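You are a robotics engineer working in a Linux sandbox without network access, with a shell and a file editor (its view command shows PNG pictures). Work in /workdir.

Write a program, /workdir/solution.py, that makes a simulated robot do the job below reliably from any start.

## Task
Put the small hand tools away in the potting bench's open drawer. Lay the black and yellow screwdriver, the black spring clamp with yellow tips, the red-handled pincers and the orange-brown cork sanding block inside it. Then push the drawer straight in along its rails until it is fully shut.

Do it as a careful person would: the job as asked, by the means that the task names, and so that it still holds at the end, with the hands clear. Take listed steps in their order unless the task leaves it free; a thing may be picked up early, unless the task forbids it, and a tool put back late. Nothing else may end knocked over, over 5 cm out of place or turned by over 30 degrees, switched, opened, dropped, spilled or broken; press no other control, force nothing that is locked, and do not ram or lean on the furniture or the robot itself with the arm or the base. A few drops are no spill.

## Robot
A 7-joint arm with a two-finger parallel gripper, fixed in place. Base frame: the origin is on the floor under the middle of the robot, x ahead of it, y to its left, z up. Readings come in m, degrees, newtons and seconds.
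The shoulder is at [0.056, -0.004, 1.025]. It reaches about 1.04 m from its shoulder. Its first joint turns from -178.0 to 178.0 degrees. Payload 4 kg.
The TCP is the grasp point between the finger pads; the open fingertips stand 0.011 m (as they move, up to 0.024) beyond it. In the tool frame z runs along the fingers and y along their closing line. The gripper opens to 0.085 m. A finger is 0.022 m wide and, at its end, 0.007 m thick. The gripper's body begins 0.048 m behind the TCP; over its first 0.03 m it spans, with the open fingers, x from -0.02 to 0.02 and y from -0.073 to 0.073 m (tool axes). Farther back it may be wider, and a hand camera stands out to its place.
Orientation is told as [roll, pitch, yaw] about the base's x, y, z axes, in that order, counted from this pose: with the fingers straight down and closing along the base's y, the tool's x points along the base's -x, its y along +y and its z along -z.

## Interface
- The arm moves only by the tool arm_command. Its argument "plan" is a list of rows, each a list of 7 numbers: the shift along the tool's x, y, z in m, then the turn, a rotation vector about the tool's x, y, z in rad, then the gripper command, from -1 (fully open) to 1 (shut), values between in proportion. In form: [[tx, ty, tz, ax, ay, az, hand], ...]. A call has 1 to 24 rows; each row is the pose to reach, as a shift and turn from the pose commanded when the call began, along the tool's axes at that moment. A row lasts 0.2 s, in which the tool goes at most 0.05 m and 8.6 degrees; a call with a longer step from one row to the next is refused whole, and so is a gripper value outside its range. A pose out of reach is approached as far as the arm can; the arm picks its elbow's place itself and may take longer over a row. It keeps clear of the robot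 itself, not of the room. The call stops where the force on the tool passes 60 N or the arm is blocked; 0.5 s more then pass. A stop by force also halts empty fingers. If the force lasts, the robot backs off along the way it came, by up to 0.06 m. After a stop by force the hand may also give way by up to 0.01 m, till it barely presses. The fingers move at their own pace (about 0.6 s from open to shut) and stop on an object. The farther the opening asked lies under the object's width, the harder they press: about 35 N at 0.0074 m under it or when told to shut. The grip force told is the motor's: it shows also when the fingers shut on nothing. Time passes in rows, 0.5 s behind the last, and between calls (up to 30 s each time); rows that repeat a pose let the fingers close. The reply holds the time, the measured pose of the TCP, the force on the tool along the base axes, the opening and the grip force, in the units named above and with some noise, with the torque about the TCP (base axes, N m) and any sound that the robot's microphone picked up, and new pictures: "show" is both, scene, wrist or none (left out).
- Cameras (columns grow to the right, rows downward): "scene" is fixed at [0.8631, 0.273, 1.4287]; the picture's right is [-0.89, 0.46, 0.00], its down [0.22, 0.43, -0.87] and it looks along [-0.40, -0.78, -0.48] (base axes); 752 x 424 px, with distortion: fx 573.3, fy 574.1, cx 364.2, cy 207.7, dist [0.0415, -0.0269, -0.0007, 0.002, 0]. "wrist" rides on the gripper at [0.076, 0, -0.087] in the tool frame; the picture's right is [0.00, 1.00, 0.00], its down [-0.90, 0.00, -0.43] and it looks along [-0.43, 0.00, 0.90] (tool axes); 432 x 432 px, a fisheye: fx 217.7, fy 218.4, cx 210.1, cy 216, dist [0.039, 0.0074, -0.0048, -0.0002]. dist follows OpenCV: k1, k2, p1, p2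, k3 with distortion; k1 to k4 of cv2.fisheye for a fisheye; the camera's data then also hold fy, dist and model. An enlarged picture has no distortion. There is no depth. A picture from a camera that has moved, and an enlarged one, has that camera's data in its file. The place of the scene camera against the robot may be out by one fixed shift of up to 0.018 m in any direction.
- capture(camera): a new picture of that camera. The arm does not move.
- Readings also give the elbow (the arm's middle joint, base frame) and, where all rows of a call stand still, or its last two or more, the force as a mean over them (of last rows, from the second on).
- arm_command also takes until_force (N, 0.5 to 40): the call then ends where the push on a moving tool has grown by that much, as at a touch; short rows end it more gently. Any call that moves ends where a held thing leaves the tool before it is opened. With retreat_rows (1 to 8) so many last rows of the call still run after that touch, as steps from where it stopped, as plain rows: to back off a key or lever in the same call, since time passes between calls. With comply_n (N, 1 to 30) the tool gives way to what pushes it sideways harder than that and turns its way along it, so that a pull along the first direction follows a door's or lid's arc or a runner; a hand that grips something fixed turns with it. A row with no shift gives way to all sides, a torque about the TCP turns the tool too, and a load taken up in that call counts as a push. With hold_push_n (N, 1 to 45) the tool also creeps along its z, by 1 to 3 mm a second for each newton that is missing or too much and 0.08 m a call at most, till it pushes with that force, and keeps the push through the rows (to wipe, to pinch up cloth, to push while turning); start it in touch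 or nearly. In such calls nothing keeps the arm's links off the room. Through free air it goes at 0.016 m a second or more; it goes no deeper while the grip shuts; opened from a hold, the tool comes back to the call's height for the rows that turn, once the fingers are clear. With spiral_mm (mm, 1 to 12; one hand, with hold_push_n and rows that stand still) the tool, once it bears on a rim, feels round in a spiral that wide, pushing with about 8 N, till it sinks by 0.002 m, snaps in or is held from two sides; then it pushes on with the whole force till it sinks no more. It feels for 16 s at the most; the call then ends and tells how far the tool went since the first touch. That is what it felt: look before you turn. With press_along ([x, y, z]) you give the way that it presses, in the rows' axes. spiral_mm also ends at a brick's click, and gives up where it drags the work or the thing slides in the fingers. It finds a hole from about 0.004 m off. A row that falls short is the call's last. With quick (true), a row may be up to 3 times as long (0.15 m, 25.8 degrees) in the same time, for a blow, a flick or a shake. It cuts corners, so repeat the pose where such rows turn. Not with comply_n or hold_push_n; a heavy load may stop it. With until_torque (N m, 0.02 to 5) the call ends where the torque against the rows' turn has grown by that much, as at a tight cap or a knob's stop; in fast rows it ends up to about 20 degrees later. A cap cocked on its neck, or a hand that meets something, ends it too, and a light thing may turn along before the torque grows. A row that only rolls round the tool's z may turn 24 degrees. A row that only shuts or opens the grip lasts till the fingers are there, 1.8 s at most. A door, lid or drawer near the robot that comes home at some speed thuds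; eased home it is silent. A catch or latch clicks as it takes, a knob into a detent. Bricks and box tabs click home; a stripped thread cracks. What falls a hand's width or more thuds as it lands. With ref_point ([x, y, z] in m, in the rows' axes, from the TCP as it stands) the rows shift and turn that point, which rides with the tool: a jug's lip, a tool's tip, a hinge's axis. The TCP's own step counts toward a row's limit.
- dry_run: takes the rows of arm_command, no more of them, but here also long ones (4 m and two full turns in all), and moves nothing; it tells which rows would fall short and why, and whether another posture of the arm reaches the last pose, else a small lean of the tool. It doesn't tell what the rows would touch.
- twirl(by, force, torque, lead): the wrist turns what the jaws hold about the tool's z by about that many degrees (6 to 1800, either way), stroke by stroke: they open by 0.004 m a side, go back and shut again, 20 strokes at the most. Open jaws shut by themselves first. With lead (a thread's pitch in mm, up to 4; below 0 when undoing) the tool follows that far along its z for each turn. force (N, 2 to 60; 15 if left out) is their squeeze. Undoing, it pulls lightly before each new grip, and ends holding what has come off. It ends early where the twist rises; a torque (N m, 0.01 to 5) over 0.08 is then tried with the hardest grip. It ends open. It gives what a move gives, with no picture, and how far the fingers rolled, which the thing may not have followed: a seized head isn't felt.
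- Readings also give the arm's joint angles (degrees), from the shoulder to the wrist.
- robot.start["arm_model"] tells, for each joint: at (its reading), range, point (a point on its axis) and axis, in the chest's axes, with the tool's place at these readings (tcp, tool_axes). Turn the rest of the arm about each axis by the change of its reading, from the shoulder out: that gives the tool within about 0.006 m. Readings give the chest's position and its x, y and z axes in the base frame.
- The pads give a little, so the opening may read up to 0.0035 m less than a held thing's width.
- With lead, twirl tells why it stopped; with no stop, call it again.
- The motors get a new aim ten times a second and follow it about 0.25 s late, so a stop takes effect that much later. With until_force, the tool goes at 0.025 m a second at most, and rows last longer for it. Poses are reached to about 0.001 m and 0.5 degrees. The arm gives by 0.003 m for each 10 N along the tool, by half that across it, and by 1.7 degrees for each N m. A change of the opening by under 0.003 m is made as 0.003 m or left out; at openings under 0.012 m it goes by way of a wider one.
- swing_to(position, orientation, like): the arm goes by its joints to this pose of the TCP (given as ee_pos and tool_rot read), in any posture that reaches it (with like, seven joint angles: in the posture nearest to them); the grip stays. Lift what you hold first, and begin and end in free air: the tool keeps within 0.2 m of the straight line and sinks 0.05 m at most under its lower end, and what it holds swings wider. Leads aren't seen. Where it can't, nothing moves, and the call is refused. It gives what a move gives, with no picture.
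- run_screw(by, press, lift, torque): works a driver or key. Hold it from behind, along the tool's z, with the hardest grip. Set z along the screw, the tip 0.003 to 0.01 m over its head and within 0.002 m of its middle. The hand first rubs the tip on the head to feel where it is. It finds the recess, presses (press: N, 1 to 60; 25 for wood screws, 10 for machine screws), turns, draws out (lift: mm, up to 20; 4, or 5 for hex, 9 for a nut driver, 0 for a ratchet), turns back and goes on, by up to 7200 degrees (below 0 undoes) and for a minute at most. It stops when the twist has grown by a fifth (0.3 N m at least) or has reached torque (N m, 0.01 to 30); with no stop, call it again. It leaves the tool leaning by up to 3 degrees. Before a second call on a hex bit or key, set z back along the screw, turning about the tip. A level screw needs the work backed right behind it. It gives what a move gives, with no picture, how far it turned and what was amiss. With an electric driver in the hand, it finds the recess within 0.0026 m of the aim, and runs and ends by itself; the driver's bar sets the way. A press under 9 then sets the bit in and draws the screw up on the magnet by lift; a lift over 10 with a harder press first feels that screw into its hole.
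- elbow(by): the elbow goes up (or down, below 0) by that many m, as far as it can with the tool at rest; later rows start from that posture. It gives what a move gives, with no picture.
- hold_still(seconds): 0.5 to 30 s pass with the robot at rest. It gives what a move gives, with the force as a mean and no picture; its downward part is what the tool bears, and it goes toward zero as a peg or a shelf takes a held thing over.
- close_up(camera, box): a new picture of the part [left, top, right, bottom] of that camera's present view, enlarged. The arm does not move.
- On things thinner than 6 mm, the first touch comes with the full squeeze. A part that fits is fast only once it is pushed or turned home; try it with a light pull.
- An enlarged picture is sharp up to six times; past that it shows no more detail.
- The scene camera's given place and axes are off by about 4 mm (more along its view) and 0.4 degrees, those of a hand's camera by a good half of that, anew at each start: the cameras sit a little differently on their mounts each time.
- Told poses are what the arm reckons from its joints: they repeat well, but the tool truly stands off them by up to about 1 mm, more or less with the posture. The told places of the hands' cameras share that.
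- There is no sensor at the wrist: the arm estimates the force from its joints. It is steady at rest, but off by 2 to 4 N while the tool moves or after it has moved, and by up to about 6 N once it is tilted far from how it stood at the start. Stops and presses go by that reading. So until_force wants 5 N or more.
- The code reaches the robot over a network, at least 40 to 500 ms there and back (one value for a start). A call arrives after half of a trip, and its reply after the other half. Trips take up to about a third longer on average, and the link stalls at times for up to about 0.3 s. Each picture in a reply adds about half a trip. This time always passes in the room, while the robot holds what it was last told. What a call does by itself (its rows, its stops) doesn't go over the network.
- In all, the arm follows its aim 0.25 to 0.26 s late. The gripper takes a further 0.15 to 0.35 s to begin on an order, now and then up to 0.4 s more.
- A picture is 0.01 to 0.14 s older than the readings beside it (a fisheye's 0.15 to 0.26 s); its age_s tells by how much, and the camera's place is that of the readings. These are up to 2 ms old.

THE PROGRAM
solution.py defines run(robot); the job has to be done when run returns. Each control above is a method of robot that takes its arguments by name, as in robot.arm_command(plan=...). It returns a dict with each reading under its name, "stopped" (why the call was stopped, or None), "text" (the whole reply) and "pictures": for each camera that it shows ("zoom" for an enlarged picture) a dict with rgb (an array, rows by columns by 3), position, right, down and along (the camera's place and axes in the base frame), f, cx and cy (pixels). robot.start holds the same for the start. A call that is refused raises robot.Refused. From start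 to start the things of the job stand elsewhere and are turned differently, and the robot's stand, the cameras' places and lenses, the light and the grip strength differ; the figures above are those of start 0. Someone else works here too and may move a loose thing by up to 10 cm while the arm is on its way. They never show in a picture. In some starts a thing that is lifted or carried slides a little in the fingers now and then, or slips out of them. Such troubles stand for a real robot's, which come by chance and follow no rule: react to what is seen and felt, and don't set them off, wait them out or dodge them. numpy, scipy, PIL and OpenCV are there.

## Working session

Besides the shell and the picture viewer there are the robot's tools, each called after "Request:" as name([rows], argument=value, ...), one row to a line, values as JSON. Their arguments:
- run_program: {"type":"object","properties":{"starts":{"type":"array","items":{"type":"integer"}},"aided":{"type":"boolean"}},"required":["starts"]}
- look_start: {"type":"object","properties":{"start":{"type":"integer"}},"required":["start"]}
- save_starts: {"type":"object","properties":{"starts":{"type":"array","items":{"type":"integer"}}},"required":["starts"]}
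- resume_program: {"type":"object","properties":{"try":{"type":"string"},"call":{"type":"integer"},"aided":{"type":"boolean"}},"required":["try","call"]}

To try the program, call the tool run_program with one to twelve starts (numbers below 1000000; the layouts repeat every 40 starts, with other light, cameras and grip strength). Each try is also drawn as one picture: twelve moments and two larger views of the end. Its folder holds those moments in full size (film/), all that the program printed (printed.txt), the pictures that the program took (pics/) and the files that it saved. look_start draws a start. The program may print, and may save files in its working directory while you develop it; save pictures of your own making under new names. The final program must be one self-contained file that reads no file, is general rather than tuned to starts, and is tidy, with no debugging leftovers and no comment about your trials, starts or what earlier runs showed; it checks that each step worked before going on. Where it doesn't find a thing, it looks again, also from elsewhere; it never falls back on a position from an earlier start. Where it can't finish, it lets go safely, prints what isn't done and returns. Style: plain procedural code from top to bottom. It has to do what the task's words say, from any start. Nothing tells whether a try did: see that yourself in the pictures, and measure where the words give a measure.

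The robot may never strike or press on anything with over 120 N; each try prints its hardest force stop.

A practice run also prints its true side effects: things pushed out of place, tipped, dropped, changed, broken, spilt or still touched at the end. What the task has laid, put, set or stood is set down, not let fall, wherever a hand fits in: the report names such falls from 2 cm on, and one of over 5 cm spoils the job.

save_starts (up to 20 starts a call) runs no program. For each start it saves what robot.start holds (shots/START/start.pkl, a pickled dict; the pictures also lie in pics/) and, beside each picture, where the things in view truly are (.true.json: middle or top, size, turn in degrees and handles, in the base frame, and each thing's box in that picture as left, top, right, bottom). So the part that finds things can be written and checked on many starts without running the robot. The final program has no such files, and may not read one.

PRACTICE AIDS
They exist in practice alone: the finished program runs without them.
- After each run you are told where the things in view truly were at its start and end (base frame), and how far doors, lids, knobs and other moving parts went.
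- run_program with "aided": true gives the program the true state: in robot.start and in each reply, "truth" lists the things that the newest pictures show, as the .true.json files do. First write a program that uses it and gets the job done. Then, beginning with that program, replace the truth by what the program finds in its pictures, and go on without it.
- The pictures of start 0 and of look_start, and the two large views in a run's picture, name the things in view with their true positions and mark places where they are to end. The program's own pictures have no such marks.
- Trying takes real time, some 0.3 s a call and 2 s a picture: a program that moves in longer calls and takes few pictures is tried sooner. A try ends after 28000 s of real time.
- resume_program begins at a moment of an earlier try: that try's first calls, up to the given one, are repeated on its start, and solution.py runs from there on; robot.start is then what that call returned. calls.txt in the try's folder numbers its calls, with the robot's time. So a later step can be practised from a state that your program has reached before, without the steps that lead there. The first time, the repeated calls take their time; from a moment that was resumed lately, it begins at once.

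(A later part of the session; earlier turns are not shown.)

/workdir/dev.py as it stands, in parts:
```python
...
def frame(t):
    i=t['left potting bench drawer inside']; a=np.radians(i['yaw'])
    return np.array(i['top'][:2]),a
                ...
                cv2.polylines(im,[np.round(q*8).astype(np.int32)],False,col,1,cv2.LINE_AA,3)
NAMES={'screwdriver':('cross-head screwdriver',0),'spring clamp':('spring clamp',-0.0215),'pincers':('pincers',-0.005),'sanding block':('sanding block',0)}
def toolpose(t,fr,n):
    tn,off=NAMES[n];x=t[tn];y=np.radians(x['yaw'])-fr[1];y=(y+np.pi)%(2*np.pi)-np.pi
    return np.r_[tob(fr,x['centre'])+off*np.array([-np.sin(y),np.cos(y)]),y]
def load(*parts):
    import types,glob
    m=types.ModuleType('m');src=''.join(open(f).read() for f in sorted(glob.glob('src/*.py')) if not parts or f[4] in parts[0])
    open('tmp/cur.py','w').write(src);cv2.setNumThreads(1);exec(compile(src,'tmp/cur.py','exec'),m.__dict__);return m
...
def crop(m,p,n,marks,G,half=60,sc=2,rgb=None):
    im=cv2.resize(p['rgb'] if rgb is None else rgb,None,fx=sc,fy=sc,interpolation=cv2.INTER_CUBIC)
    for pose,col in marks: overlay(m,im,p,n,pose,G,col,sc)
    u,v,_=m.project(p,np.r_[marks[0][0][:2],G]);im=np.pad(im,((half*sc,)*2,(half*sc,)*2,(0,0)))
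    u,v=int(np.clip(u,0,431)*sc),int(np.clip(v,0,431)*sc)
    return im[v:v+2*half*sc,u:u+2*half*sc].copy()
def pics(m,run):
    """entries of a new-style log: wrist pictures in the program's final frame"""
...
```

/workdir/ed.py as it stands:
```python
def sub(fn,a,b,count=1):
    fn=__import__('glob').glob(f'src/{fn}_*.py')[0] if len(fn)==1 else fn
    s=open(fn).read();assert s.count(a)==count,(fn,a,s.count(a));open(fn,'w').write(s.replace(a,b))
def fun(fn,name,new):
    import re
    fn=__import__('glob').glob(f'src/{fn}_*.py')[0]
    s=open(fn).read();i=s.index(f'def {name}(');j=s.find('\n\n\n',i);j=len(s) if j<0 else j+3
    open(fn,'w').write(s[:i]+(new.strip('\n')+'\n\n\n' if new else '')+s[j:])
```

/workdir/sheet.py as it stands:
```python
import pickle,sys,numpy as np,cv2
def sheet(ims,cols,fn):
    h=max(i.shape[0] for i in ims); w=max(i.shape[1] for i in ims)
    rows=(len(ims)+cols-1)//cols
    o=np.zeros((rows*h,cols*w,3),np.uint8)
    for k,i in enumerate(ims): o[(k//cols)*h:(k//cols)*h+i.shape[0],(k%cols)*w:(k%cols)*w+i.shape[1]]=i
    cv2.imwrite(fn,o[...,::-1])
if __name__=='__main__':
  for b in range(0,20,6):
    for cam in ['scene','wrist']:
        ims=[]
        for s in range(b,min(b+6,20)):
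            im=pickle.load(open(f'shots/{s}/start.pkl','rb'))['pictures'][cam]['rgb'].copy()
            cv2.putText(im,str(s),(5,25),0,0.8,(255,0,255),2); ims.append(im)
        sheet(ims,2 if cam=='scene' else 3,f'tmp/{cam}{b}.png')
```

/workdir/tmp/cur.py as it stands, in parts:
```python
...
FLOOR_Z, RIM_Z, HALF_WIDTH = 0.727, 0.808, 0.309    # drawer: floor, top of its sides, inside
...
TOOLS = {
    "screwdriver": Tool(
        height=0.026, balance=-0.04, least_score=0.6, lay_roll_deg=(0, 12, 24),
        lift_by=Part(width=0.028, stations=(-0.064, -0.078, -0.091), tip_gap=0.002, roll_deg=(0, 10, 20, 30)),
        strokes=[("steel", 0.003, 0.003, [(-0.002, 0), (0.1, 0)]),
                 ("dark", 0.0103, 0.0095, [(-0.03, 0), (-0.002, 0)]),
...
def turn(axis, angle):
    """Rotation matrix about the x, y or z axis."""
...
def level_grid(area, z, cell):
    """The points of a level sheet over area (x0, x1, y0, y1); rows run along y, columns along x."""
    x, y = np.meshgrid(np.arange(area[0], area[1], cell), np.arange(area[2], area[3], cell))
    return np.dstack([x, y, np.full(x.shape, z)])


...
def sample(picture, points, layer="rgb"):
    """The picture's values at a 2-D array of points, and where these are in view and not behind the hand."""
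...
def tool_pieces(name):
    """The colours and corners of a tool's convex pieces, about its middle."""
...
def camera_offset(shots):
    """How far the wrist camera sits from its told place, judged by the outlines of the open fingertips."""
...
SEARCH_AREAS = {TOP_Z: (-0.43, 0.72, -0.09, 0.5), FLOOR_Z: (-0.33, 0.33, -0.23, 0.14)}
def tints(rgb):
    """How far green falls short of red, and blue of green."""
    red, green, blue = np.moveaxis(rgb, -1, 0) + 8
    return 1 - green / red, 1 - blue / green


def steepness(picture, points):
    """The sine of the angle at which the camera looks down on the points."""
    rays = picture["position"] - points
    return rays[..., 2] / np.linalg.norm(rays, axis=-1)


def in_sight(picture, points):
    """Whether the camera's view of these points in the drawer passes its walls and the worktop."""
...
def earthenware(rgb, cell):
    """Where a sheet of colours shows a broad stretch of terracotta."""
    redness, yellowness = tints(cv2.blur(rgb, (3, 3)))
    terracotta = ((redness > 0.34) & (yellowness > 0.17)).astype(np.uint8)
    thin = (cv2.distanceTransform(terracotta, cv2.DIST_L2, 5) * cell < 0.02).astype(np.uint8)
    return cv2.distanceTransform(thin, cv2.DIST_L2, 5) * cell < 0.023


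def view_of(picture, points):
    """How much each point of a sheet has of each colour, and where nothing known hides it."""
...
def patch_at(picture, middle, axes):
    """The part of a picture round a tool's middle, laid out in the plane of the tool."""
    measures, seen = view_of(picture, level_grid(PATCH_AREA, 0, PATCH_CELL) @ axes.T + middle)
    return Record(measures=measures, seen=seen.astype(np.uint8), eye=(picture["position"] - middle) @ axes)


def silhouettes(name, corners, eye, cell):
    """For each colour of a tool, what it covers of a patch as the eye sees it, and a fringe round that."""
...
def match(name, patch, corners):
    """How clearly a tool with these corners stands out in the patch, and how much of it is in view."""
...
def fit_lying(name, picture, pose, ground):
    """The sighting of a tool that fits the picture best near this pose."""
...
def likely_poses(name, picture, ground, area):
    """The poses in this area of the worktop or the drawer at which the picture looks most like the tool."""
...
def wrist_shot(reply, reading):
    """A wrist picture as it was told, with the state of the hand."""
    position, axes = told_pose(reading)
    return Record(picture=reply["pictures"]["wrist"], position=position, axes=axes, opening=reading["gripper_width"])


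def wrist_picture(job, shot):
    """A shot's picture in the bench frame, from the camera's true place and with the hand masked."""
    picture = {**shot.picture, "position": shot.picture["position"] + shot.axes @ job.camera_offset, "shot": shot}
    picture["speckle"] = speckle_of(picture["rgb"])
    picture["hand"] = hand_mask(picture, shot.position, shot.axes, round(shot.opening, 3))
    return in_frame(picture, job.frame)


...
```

View /workdir/tmp/a.png

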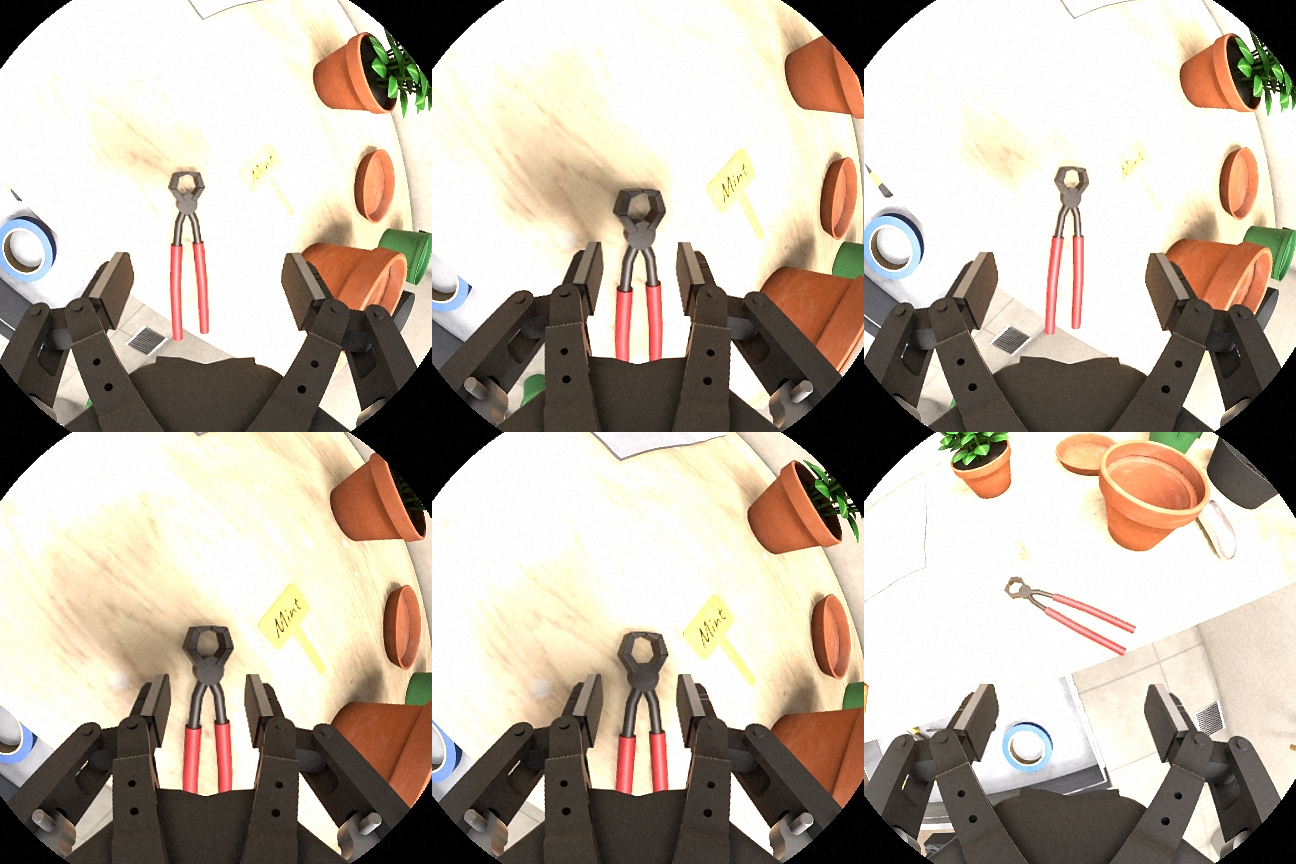

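```bash
cd /workdir && python3 - <<'E'
from dev import *
m=load()
P=list(pics(m,'020_start19'))
t=P[-1].e['truth']
pose=toolpose(t,P[-1].fr,'sanding block')
ims=[]
for p in P:
    if 'survey' in p.who or p.n in (121,123,55,56):
        q=p.get()
        f=m.fit_lying('sanding block',q,pose,m.TOP_Z)
        lp=m.likely_poses('sanding block',q,m.TOP_Z,m.SEARCH_AREAS[m.TOP_Z])
        print(p.n,p.who[:3],round(f.score,2),round(f.shown,2),(f.pose-pose).round(3),np.round(lp,2).tolist())
        if f.shown>0.3:
            pa=m.patch_at(q,np.r_[pose[:2],m.TOP_Z+0.015],m.turn('z',pose[2]))
            c=cv2.resize(np.dstack([pa.measures['cork']*255]*2+[pa.seen*128]).astype(np.uint8),(432,248))
            ims.append(np.vstack([q['rgb'],c]))
cv2.imwrite('tmp/a.png',np.hstack(ims[:4])[...,::-1])
E
```

```text
4 ['look', 'look_from', 'survey'] 0.36 0.12 [0. 0. 0.] [[0.39, -0.0, 0.0], [0.35, -0.0, 2.98], [0.39, -0.0, 2.98], [0.35, -0.0, 0.0], [0.4, 0.0, 2.04]]
6 ['look', 'look_from', 'survey'] 0.45 0.61 [-0.003  0.     0.044] [[-0.15, 0.12, 2.67], [-0.15, 0.11, 0.0], [0.06, 0.08, 2.51], [0.06, 0.1, 0.0], [-0.13, 0.11, 0.94]]
8 ['look', 'look_from', 'survey'] 0.51 1.0 [-0.01  -0.015  0.142] [[0.47, 0.28, 1.57], [0.46, 0.28, 0.63], [-0.15, 0.1, 0.31], [-0.15, 0.11, 2.98], [0.43, 0.45, 2.36]]
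10 ['look', 'look_from', 'survey'] 0.15 0.04 [0. 0. 0.] [[0.53, 0.35, 1.26], [0.48, 0.44, 1.57], [0.51, 0.37, 2.2], [0.57, 0.47, 0.0], [0.5, 0.47, 0.0]]
56 ['look', 'look_again:spring clamp', 'pick_up:spring clamp'] 0.62 0.5 [0.013 0.002 0.063] [[-0.13, 0.13, 2.67], [-0.13, 0.13, 0.0], [-0.13, 0.14, 1.73], [0.01, 0.11, 0.0], [0.01, 0.11, 2.98]]
121 ['look', 'look_from', 'find_missing:sanding block'] 0.55 1.0 [-0.005 -0.006  0.067] [[0.46, 0.28, 0.63], [0.47, 0.28, 1.57], [-0.15, 0.1, 0.47], [-0.15, 0.12, 2.67], [0.43, 0.45, 1.73]]
123 ['look', 'look_from', 'find_missing:sanding block'] 0.52 1.0 [-0.005 -0.006  0.079] [[0.47, 0.28, 0.63], [0.47, 0.28, 1.57], [-0.15, 0.1, 0.31], [-0.15, 0.12, 2.83], [0.43, 0.45, 2.36]]
```

View /workdir/tmp/a.png

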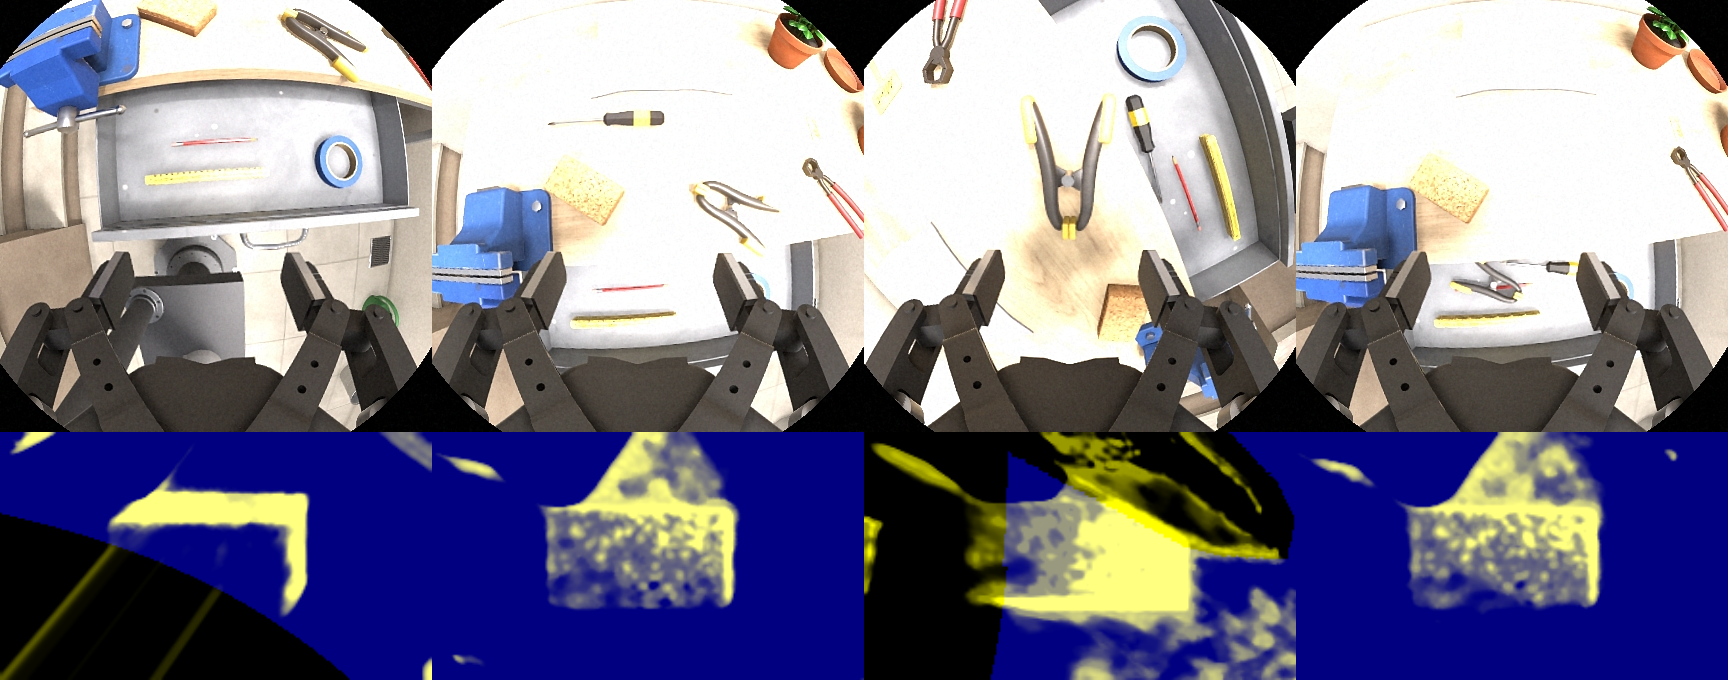

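```bash
cd /workdir && ls runs | tr '\n' ' '; ls tmp | tr '\n' ' '; python3 - <<'E'
from dev import *
import glob,os
m=load()
D=[]
for f in sorted(glob.glob('runs/*/log.pkl')):
    run=f.split('/')[1]
    try:
        L=pickle.load(open(f,'rb'))
        if 'truth' not in L[0] or not L[0]['truth']: continue
        fr=frame(L[0]['truth']);F=np.r_[fr[0],fr[1]]
        W=[e for e in L if 'wrist' in e['pictures']]
        off=m.camera_offset([m.wrist_shot(e,e['reading']) for e in W[:5]])
    except Exception as ex:
        print(run,ex);continue
    k=0
    for e in W[1:]:
        ly={}
        for n,(tn,_) in NAMES.items():
            if tn not in e['truth']: continue
            t=e['truth'][tn];g=t['centre'][2]-m.TOOLS[n].height/2
            for G in (m.TOP_Z,m.FLOOR_Z):
                if abs(g-G)<0.006: ly[n]=dict(pose=toolpose(e['truth'],fr,n),ground=G,fresh=tn in e['fresh'])
        D.append(dict(run=run,n=e['n'],who=e['who'],picture=e['pictures']['wrist'],reading=e['reading'],F=F,off=off,lying=ly));k+=1
pickle.dump(D,open('tmp/all.pkl','wb'));print(len(D),len({d['run'] for d in D}))
E
```

```text
003_start3 004_start3 005_start3 006_start11 006_start3 007_start3 007_start4 008_start0 008_start1 008_start2 008_start5 008_start6 008_start7 008_start8 008_start9 009_start2 010_start2 011_start2 011_start9 012_start10 012_start11 012_start12 012_start13 012_start14 012_start49 013_start12 014_start12 015_start12 016_start9 017_start12 018_start12 019_start20 020_start11 020_start12 020_start14 020_start19 020_start7 020_start9 a.png a.py a0.png a1.png b.png bf.py cur.py det.py det0.pkl det1.pkl detr.py exp1.py exp2.py exp3.py exp4.py exp5.py hold.py m.py o0 o1 plan.py s.png scene0.png scene12.png scene18.png scene6.png show.py t1.py wrist0.png wrist12.png wrist18.png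 wrist6.png 1033 25
```

```bash
cd /workdir && cat > tmp/blk.py <<'E'
from dev import *
m=load()
D=pickle.load(open('tmp/all.pkl','rb'))
def pic(d):
    job=m.Record(frame=d['F'],reading=d['reading'],camera_offset=d['off'])
    return m.wrist_picture(job,m.wrist_shot({'pictures':{'wrist':d['picture']}},d['reading']))
N='sanding block'
E
cat tmp/blk.py - > tmp/x.py <<'E'
R=[]
for i,d in enumerate(D):
    l=d['lying'].get(N)
    if not l or not l['fresh']: continue
    if d['reading']['gripper_width']<0.07 and 'sanding block' in ' '.join(d['who']): continue
    q=pic(d)
    pa=m.patch_at(q,np.r_[l['pose'][:2],l['ground']+0.015],m.turn('z',l['pose'][2]))
    s,sh=m.match(N,pa,m.tool_pieces(N)[1])
    if sh>0.7:
        f=m.fit_lying(N,q,l['pose'],l['ground'])
        R.append((i,d['run'],d['n'],l['ground'],f.score,f.shown,*((f.pose-l['pose'])*[1000,1000,57.3])))
pickle.dump([r[0] for r in R],open('tmp/blkidx.pkl','wb'))
print(len(R))
R.sort(key=lambda r:r[4])
for r in R[:25]: print(r[:4],np.round(r[4:],2))
print(np.percentile([r[4] for r in R],[5,25,50,75]))
E
time python3 - < tmp/x.py
```

```text
260
(917, '020_start19', 2, 0.88) [ 0.29  1.    0.38 -3.46  3.5 ]
(997, '020_start9', 2, 0.88) [ 0.44  0.84 -0.2  -0.74  0.45]
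(375, '011_start9', 2, 0.88) [ 0.45  0.83 -0.19 -0.77  0.32]
(923, '020_start19', 14, 0.88) [ 0.5   1.   -4.74 -5.98  4.  ]
(920, '020_start19', 8, 0.88) [ 0.51  1.   -5.46 -6.71  3.99]
(954, '020_start19', 123, 0.88) [ 0.52  1.   -4.79 -6.11  4.14]
(953, '020_start19', 121, 0.88) [ 0.55  1.   -5.24 -6.94  4.1 ]
(538, '012_start12', 2, 0.88) [ 0.64  1.    0.99 -7.44  3.39]
(204, '008_start5', 6, 0.88) [ 0.64  1.   -4.41 -1.88  5.06]
(829, '020_start12', 2, 0.88) [ 0.65  1.    0.57 -7.34  2.76]
(203, '008_start5', 4, 0.88) [ 0.65  0.7  -8.47 -1.95  8.13]
(379, '011_start9', 10, 0.88) [ 0.65  1.   -1.65  0.18 -1.16]
(1001, '020_start9', 10, 0.88) [ 0.66  1.   -2.65  0.06 -0.36]
(212, '008_start5', 29, 0.88) [ 0.69  0.69 -9.26 -2.49  8.67]
(926, '020_start19', 24, 0.88) [0.71 0.81 0.84 2.57 0.28]
(412, '012_start10', 8, 0.88) [ 0.71  1.   -2.81 -1.45 -0.58]
(1032, '020_start9', 107, 0.727) [ 0.71  0.73  0.71  3.64 -0.47]
(775, '019_start20', 6, 0.88) [ 0.71  0.94 -3.33 -3.01 -0.23]
(956, '020_start7', 2, 0.88) [ 0.73  1.    0.21 -2.67  0.45]
(226, '008_start5', 71, 0.88) [ 0.73  0.7  -4.46  2.82  1.45]
(773, '019_start20', 2, 0.88) [ 0.73  1.    3.34 -6.56  1.67]
(202, '008_start5', 2, 0.88) [ 0.74  0.78  1.34  2.5  -0.77]
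(668, '012_start14', 163, 0.88) [0.74 1.   8.4  1.15 1.08]
(748, '012_start49', 164, 0.88) [ 0.75  1.    4.28 -4.28 -2.46]
(400, '011_start9', 71, 0.88) [ 0.76  1.   -2.12  0.57 -0.05]
[0.6843273  0.80765941 0.84997567 0.87113655]
real	0m34.512s
user	0m34.250s
sys	0m0.464s
```

```bash
cd /workdir && cat tmp/blk.py - > tmp/x.py <<'E'
rows=[]
for i in (917,997,920,538,204,379,412,775,668,748):
    d=D[i];l=d['lying'][N];q=pic(d)
    pts=m.level_grid((-0.11,0.11,-0.08,0.08),0,0.00125)@m.turn('z',l['pose'][2]).T+np.r_[l['pose'][:2],l['ground']+0.015]
    rgb,seen=m.sample(q,pts);r,y=m.tints(rgb);sp=m.sample(q,pts,'speckle')[0]
    ck=m.view_of(q,pts)[0]['cork']
    g=lambda a:np.dstack([np.clip(a,0,1)*255]*3)
    rows.append(np.vstack([rgb,g(y*2),g(r*2),g(sp),g(ck)]).astype(np.uint8))
    print(i,d['run'],np.median(rgb[55:75,60:115].reshape(-1,3),0))
cv2.imwrite('tmp/a.png',np.hstack(rows)[...,::-1])
E
python3 - < tmp/x.py
```

```text
917 020_start19 [254. 254. 234.]
997 020_start9 [254. 253. 196.]
920 020_start19 [254. 253. 192.]
538 012_start12 [254. 247. 186.]
204 008_start5 [254. 231. 164.]
379 011_start9 [254. 250. 189.]
412 012_start10 [254. 244. 185.]
775 019_start20 [237. 216. 160.]
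668 012_start14 [254. 245. 184.]
748 012_start49 [254. 240. 189.]
```

View /workdir/tmp/a.png

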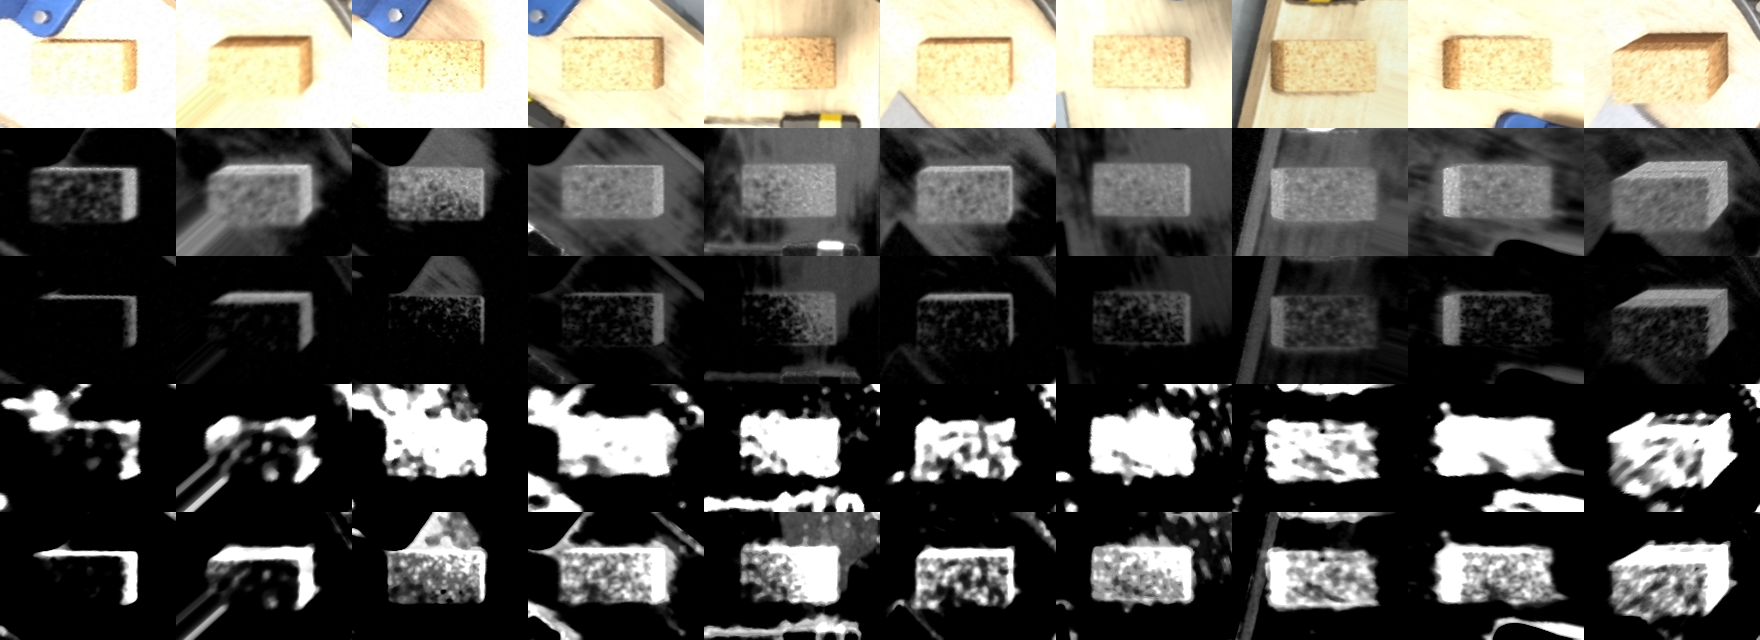

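```bash
cd /workdir && cat tmp/blk.py - > tmp/x.py <<'E'
import sys
# false candidates in overview pictures
neg=[];seenruns=set()
for i,d in enumerate(D):
    if not ({'look_from','survey'}&set(d['who']) or d['n']<12): continue
    if d['run'] in('013_start12','014_start12','015_start12','017_start12','018_start12','016_start9','009_start2','010_start2'): continue
    if d['n']>12 and i%2: continue
    q=pic(d);l=d['lying'].get(N)
    for G in (m.TOP_Z,m.FLOOR_Z):
        for p in m.likely_poses(N,q,G,m.SEARCH_AREAS[G]):
            if l and np.linalg.norm(p[:2]-l['pose'][:2])<0.09: continue
            f=m.fit_lying(N,q,p,G)
            if l and np.linalg.norm(f.pose[:2]-l['pose'][:2])<0.06: continue
            if f.shown>0.5 and f.score>0.25: neg.append((i,G,f.pose,f.score,f.shown))
pickle.dump(neg,open('tmp/blkneg.pkl','wb'))
neg.sort(key=lambda r:-r[3]);print(len(neg))
ims=[]
for i,G,p,s,sh in neg[:16]:
    print(i,D[i]['run'],D[i]['n'],G,p.round(2),round(s,2),round(sh,2))
    ims.append(crop(m,pic(D[i]),N,[(p,(255,0,255))],G,50,2))
cv2.imwrite('tmp/a.png',np.vstack([np.hstack(ims[:8]),np.hstack(ims[8:])])[...,::-1])
E
time python3 - < tmp/x.py
```

```text
1207
300 008_start7 99 0.727 [-0.12 -0.05  3.47] 0.89 1.0
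300 008_start7 99 0.727 [-0.12 -0.05  0.32] 0.89 1.0
300 008_start7 99 0.727 [-0.12 -0.05  0.32] 0.89 1.0
300 008_start7 99 0.727 [-0.12 -0.05  0.33] 0.88 1.0
442 012_start10 107 0.727 [-0.14  0.02  1.59] 0.88 0.78
442 012_start10 107 0.727 [-0.14  0.02  1.58] 0.88 0.76
442 012_start10 107 0.727 [-0.14  0.02  1.57] 0.88 0.75
772 012_start49 241 0.727 [-0.13  0.01  1.68] 0.84 0.72
772 012_start49 241 0.727 [-0.13  0.01  1.67] 0.83 0.7
772 012_start49 241 0.727 [-0.13  0.01  1.65] 0.82 0.66
536 012_start11 222 0.88 [0.48 0.43 2.19] 0.7 0.75
466 012_start11 61 0.88 [0.48 0.43 2.28] 0.7 0.79
520 012_start11 190 0.88 [0.48 0.43 2.11] 0.7 0.72
490 012_start11 116 0.88 [0.48 0.42 2.59] 0.69 0.74
952 020_start19 119 0.88 [ 0.29  0.5  -0.3 ] 0.66 0.73
442 012_start10 107 0.727 [-0.14  0.05  1.57] 0.65 0.59
real	2m47.233s
user	2m45.709s
sys	0m1.680s
```

View /workdir/tmp/a.png

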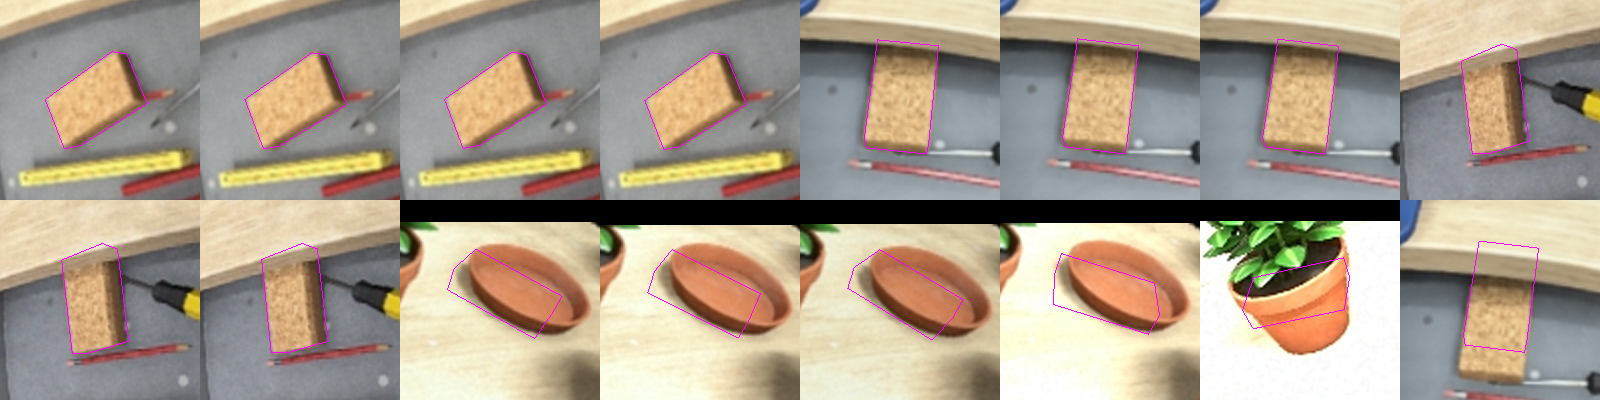

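```bash
cd /workdir && cat tmp/blk.py - > tmp/x.py <<'E'
neg=[n for n in pickle.load(open('tmp/blkneg.pkl','rb')) if not (n[1]<0.8 and n[0] in (300,442,772))]
neg.sort(key=lambda r:-r[3])
keep=[];S=set()
for n in neg:
    k=(n[0],round(n[2][0]/0.04),round(n[2][1]/0.04))
    if k not in S: S.add(k);keep.append(n)
neg=keep[:220];pickle.dump(neg,open('tmp/blkneg2.pkl','wb'))
pos=pickle.load(open('tmp/blkidx.pkl','rb'))
def px(q,pose,G,area):
    pts=m.level_grid(area,0,0.004)@m.turn('z',pose[2]).T+np.r_[pose[:2],G+0.03]
    q=dict(q);q['rgb']=cv2.blur(q['rgb'],(3,3))
    rgb,seen=m.sample(q,pts);return rgb[seen]
C=[];W=[];T=[];ims=[]
for i in pos[::2]:
    d=D[i];l=d['lying'][N];q=pic(d)
    C.append(px(q,l['pose'],l['ground'],(-0.045,0.045,-0.022,0.022))[::5])
    if l['ground']>0.8: W+= [px(q,l['pose'],l['ground']-0.03,a)[::5] for a in ((-0.045,0.045,0.07,0.09),(-0.045,0.045,-0.09,-0.07))]
for k,(i,G,p,s,sh) in enumerate(neg):
    q=pic(D[i])
    if G>0.8 and (p[0]>0.42 or p[1]>0.4): T.append(px(q,p,G-0.015,(-0.045,0.045,-0.022,0.022))[::5])
    if k<60 and k%2==0:
        im=crop(m,q,N,[(p,(255,0,255))],G,35,2);cv2.putText(im,'%.2f'%s,(2,14),0,0.5,(255,0,255),1);ims.append(im)
im=np.zeros((400,1400,3),np.uint8)
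for A,c in ((W,2),(T,0),(C,1)):
    A=np.vstack(A);r,y=m.tints(A)
    for k,(u,v) in enumerate(((A[:,1]*1.7,r),(A[:,2]*1.7,y),(y*700,r))):
        im[np.clip(399-(v+0.05)*600,0,399).astype(int),np.clip(u,0,460).astype(int)+k*465,c]=255
for t in np.arange(0,0.6,0.1): im[int(399-(t+0.05)*600),::4]=128
cv2.imwrite('tmp/a.png',np.vstack([im]+[np.hstack(ims[k:k+10]) for k in (0,10,20)])[...,::-1])
E
time python3 - < tmp/x.py
```

```text
real	0m9.254s
user	0m6.888s
sys	0m2.519s
```

View /workdir/tmp/a.png

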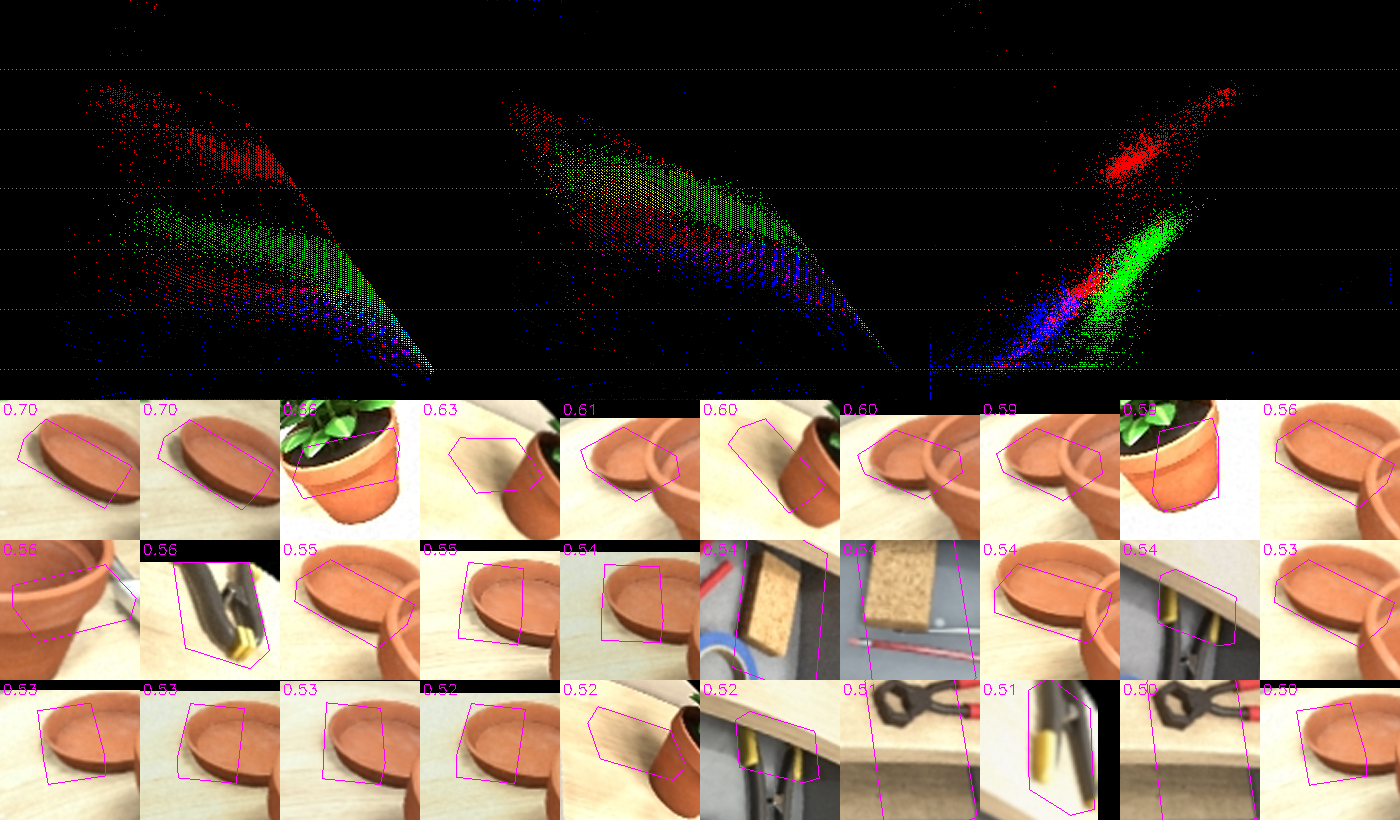

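```bash
cd /workdir && cat tmp/blk.py - > tmp/x.py <<'E'
neg=pickle.load(open('tmp/blkneg2.pkl','rb'));pos=pickle.load(open('tmp/blkidx.pkl','rb'))
S=[]
for lab,i,G,p in [(1,i,D[i]['lying'][N]['ground'],D[i]['lying'][N]['pose']) for i in pos if D[i]['run'][:3] not in('013','014','015','017','018','016','009','010')]+[(0,*n[:3]) for n in neg[:150]]:
    q=pic(D[i]);mid=np.r_[p[:2],G+0.015];ax=m.turn('z',p[2])
    pts=m.level_grid(m.PATCH_AREA,0,m.PATCH_CELL)@ax.T+mid
    pa=m.patch_at(q,mid,ax);rgb,_=m.sample(q,pts);sp=m.sample(q,pts,'speckle')[0]
    _,cov,fr=m.silhouettes(N,m.tool_pieces(N)[1],pa.eye,m.PATCH_CELL)[0]
    r,y=m.tints(cv2.blur(rgb,(3,3)))
    k=(slice(None,None,3),)*2
    S.append((lab,i,G,r[k],y[k],rgb[...,1][k],sp[k],pa.seen[k]>0,(cov&pa.seen)[k]>0,(fr&pa.seen)[k]>0))
pickle.dump(S,open('tmp/blkS.pkl','wb'));print(len(S))
E
python3 - < tmp/x.py; cat > tmp/x.py <<'E'
import pickle,numpy as np
from scipy import optimize
S=pickle.load(open('tmp/blkS.pkl','rb'))
ramp=lambda v,a,b:np.clip((v-a)/(b-a),0,1)
lab=np.array([s[0] for s in S]);idx=np.array([s[1] for s in S])
def scores(P):
    k,lo,hi,ws,s0,s1,r0,r1,w0,pc,wc=P;out=[]
    for _,i,G,r,y,g,sp,seen,cov,fr in S:
        w=y-k*r
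        wood=w0 if G<0.8 else np.clip(np.percentile(np.append(w[seen&(w>0.05)],0),pc),w0,w0+0.06)
        c=np.minimum(wc*ramp(w,wood+lo,wood+hi)+ws*sp*ramp(w,s0,s1),1)*ramp(w,0.45,0.35)*ramp(r-y,r1,r0)
        a,b=c[cov],c[fr];d=a.mean()-b.mean()
        out.append(d/np.sqrt(d*d+2*(a.var()+b.var())+0.16))
    return np.array(out)
def rep(P):
    s=scores(P);o=np.argsort(s[lab==1])[:8];print(np.round(P,3),'\n pos',s[lab==1][o].round(2),idx[lab==1][o],np.median(s[lab==1]).round(2),'neg',np.sort(s[lab==0])[::-1][:6].round(2))
def loss(P):
    s=scores(P);return np.mean(np.exp(-(s[(lab==1)&(idx!=917)]-0.6)/0.08))+np.mean(np.exp((s[lab==0]-0.55)/0.08))
P=np.array([0.5,0.01,0.08,0.6,0.07,0.12,0,0.05,0.1,40,0.8]);rep(P)
st=np.array([0.15,0.015,0.02,0.15,0.03,0.03,0.02,0.02,0.02,10,0.15])
b=optimize.minimize(lambda d:loss(P+d*st),np.zeros(11),method='Nelder-Mead',options=dict(initial_simplex=np.vstack([np.zeros(11),np.eye(11)]),maxfev=350));rep(P+b.x*st)
E
time python3 - < tmp/x.py
```

```text
410
[5.0e-01 1.0e-02 8.0e-02 6.0e-01 7.0e-02 1.2e-01 0.0e+00 5.0e-02 1.0e-01
 4.0e+01 8.0e-01] 
 pos [0.34 0.74 0.74 0.74 0.75 0.75 0.75 0.76] [917 202 668 996 923 503 334 747] 0.84 neg [0.51 0.49 0.49 0.48 0.48 0.48]
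[ 5.3800e-01  1.7000e-02  5.2000e-02  4.3700e-01  1.2700e-01  1.8200e-01
 -2.4000e-02 -1.3000e-02  1.1400e-01  4.7907e+01  1.0460e+00] 
 pos [0.29 0.69 0.7  0.72 0.73 0.73 0.73 0.73] [917 923 142 524 533 920 954 517] 0.85 neg [0.42 0.42 0.42 0.42 0.41 0.4 ]
real	0m36.010s
user	0m36.111s
sys	0m0.080s
```

```bash
cd /workdir && python3 - <<'E'
from ed import *
fun('d','view_of','''
def cork_in(rgb, speckle, on_wood):
    """How much each point of a sheet looks like cork: speckled, and more golden than wood or clay but not yellow."""
    redness, yellowness = tints(cv2.blur(rgb, (3, 3)))
    gold = yellowness - 0.5 * redness
    wood = float(np.clip(np.median(np.append(gold[on_wood & (gold > 0.05)], 0)), 0.105, 0.16))
    cork = 0.9 * ramp(gold, wood + 0.012, wood + 0.07) + 0.55 * speckle * ramp(gold, 0.08, 0.14)
    return np.minimum(cork, 1) * ramp(gold, 0.45, 0.35) * ramp(yellowness - redness, -0.02, 0.02)


def view_of(picture, points):
    """How much each point of a sheet has of each colour, and where nothing known hides it."""
    rgb, seen = sample(picture, points)
    seen &= steepness(picture, points) > 0.37
    on_worktop = points[..., 2].mean() > RIM_Z
    seen &= ~earthenware(rgb, np.linalg.norm(points[0, 1] - points[0, 0])) if on_worktop else in_sight(picture, points)
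    redness, yellowness = tints(rgb)
    darkness = -np.log(rgb.max(-1) + 60)
    return {"dark": darkness, "steel": darkness,
            "yellow": np.clip(yellowness - np.abs(redness), 0.05, 0.4),
            "red": np.clip(redness - np.abs(yellowness), 0, 0.45),
            "cork": cork_in(rgb, sample(picture, points, "speckle")[0], seen & on_worktop)}, seen
''')
E
cat tmp/blk.py - > tmp/x.py <<'E'
R=[]
for i in pickle.load(open('tmp/blkidx.pkl','rb')):
    d=D[i];l=d['lying'].get(N);q=pic(d)
    f=m.fit_lying(N,q,l['pose'],l['ground'])
    R.append((i,d['run'],d['n'],l['ground'],f.score,f.shown,*((f.pose-l['pose'])*[1000,1000,57.3])))
R.sort(key=lambda r:r[4])
for r in R[:10]: print(r[:4],np.round(r[4:],2))
print(np.percentile([r[4] for r in R],[5,25,50,75]))
E=np.array([r[6:] for r in R]);print(np.percentile(np.hypot(E[:,0],E[:,1]),[50,90,99,100]),np.percentile(abs(E[:,2]),[50,90,99,100]))
E
cat tmp/blk.py - > tmp/y.py <<'E'
neg=[]
for i,d in enumerate(D):
    if not ({'look_from','survey'}&set(d['who']) or d['n']<12) or i in (300,442,772): continue
    if d['run'] in('013_start12','014_start12','015_start12','017_start12','018_start12','016_start9','009_start2','010_start2'): continue
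    if d['n']>12 and i%2: continue
    q=pic(d);l=d['lying'].get(N)
    for G in (m.TOP_Z,m.FLOOR_Z):
        for p in m.likely_poses(N,q,G,m.SEARCH_AREAS[G]):
            if l and np.linalg.norm(p[:2]-l['pose'][:2])<0.09: continue
            f=m.fit_lying(N,q,p,G)
            if l and np.linalg.norm(f.pose[:2]-l['pose'][:2])<0.06: continue
            if f.shown>0.5 and f.score>0.25: neg.append((i,G,f.pose,f.score,f.shown))
neg.sort(key=lambda r:-r[3]);print(len(neg))
ims=[]
for i,G,p,s,sh in neg[:16]:
    print(i,D[i]['run'],D[i]['n'],G,p.round(2),round(s,2),round(sh,2))
    ims.append(crop(m,pic(D[i]),N,[(p,(255,0,255))],G,40,2))
cv2.imwrite('tmp/a.png',np.vstack([np.hstack(ims[:8]),np.hstack(ims[8:])])[...,::-1])
E
python3 - < tmp/y.py > tmp/o1 & python3 - < tmp/x.py; wait; cat tmp/o1
```

```text
(917, '020_start19', 2, 0.88) [ 0.34  1.    0.35 -3.56  3.62]
(149, '008_start2', 12, 0.88) [0.73 0.82 1.68 1.23 4.07]
(923, '020_start19', 14, 0.88) [ 0.74  1.   -1.87 -0.78 -0.56]
(202, '008_start5', 2, 0.88) [ 0.75  0.77  0.28  3.8  -0.37]
(334, '008_start8', 92, 0.727) [ 0.78  0.88  0.42  4.71 -3.05]
(920, '020_start19', 8, 0.88) [ 0.78  1.   -2.55 -0.84 -1.66]
(954, '020_start19', 123, 0.88) [ 0.78  1.   -2.39 -0.87 -1.16]
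(150, '008_start2', 16, 0.88) [0.78 0.97 3.95 0.57 0.74]
(142, '008_start1', 93, 0.727) [ 0.79  0.9  -0.07  3.29 -4.92]
(533, '012_start11', 216, 0.727) [ 0.79  0.99 -0.55 -1.67  4.93]
[0.79199644 0.8399959  0.86351352 0.87768734]
[2.20366536 5.00477339 7.7055551  8.54428525] [0.36894912 1.32267806 4.04344558 4.92574642]
822
922 020_start19 12 0.88 [ 0.29  0.52 -0.53] 0.61 0.77
773 019_start20 2 0.88 [ 0.33 -0.01  0.1 ] 0.59 1.0
922 020_start19 12 0.88 [ 0.5   0.44 -0.56] 0.59 1.0
922 020_start19 12 0.88 [0.5  0.44 2.54] 0.58 1.0
413 012_start10 10 0.88 [0.7  0.54 1.  ] 0.57 0.72
654 012_start14 135 0.88 [0.7  0.54 1.01] 0.56 0.83
952 020_start19 119 0.88 [0.5  0.44 2.51] 0.55 1.0
952 020_start19 119 0.88 [0.5  0.44 2.36] 0.54 1.0
1032 020_start9 107 0.88 [ 0.02 -0.07  1.97] 0.53 1.0
680 012_start14 194 0.88 [ 0.07 -0.05  3.14] 0.52 1.0
776 019_start20 8 0.727 [-0.08 -0.15  3.2 ] 0.52 0.51
696 012_start14 226 0.88 [ 0.07 -0.05  3.12] 0.52 1.0
342 011_start2 4 0.88 [0.2  0.08 3.21] 0.5 1.0
678 012_start14 190 0.88 [0.47 0.25 1.96] 0.5 0.55
921 020_start19 10 0.88 [0.5  0.42 2.93] 0.5 1.0
666 012_start14 159 0.88 [0.34 0.24 3.53] 0.49 0.75
```

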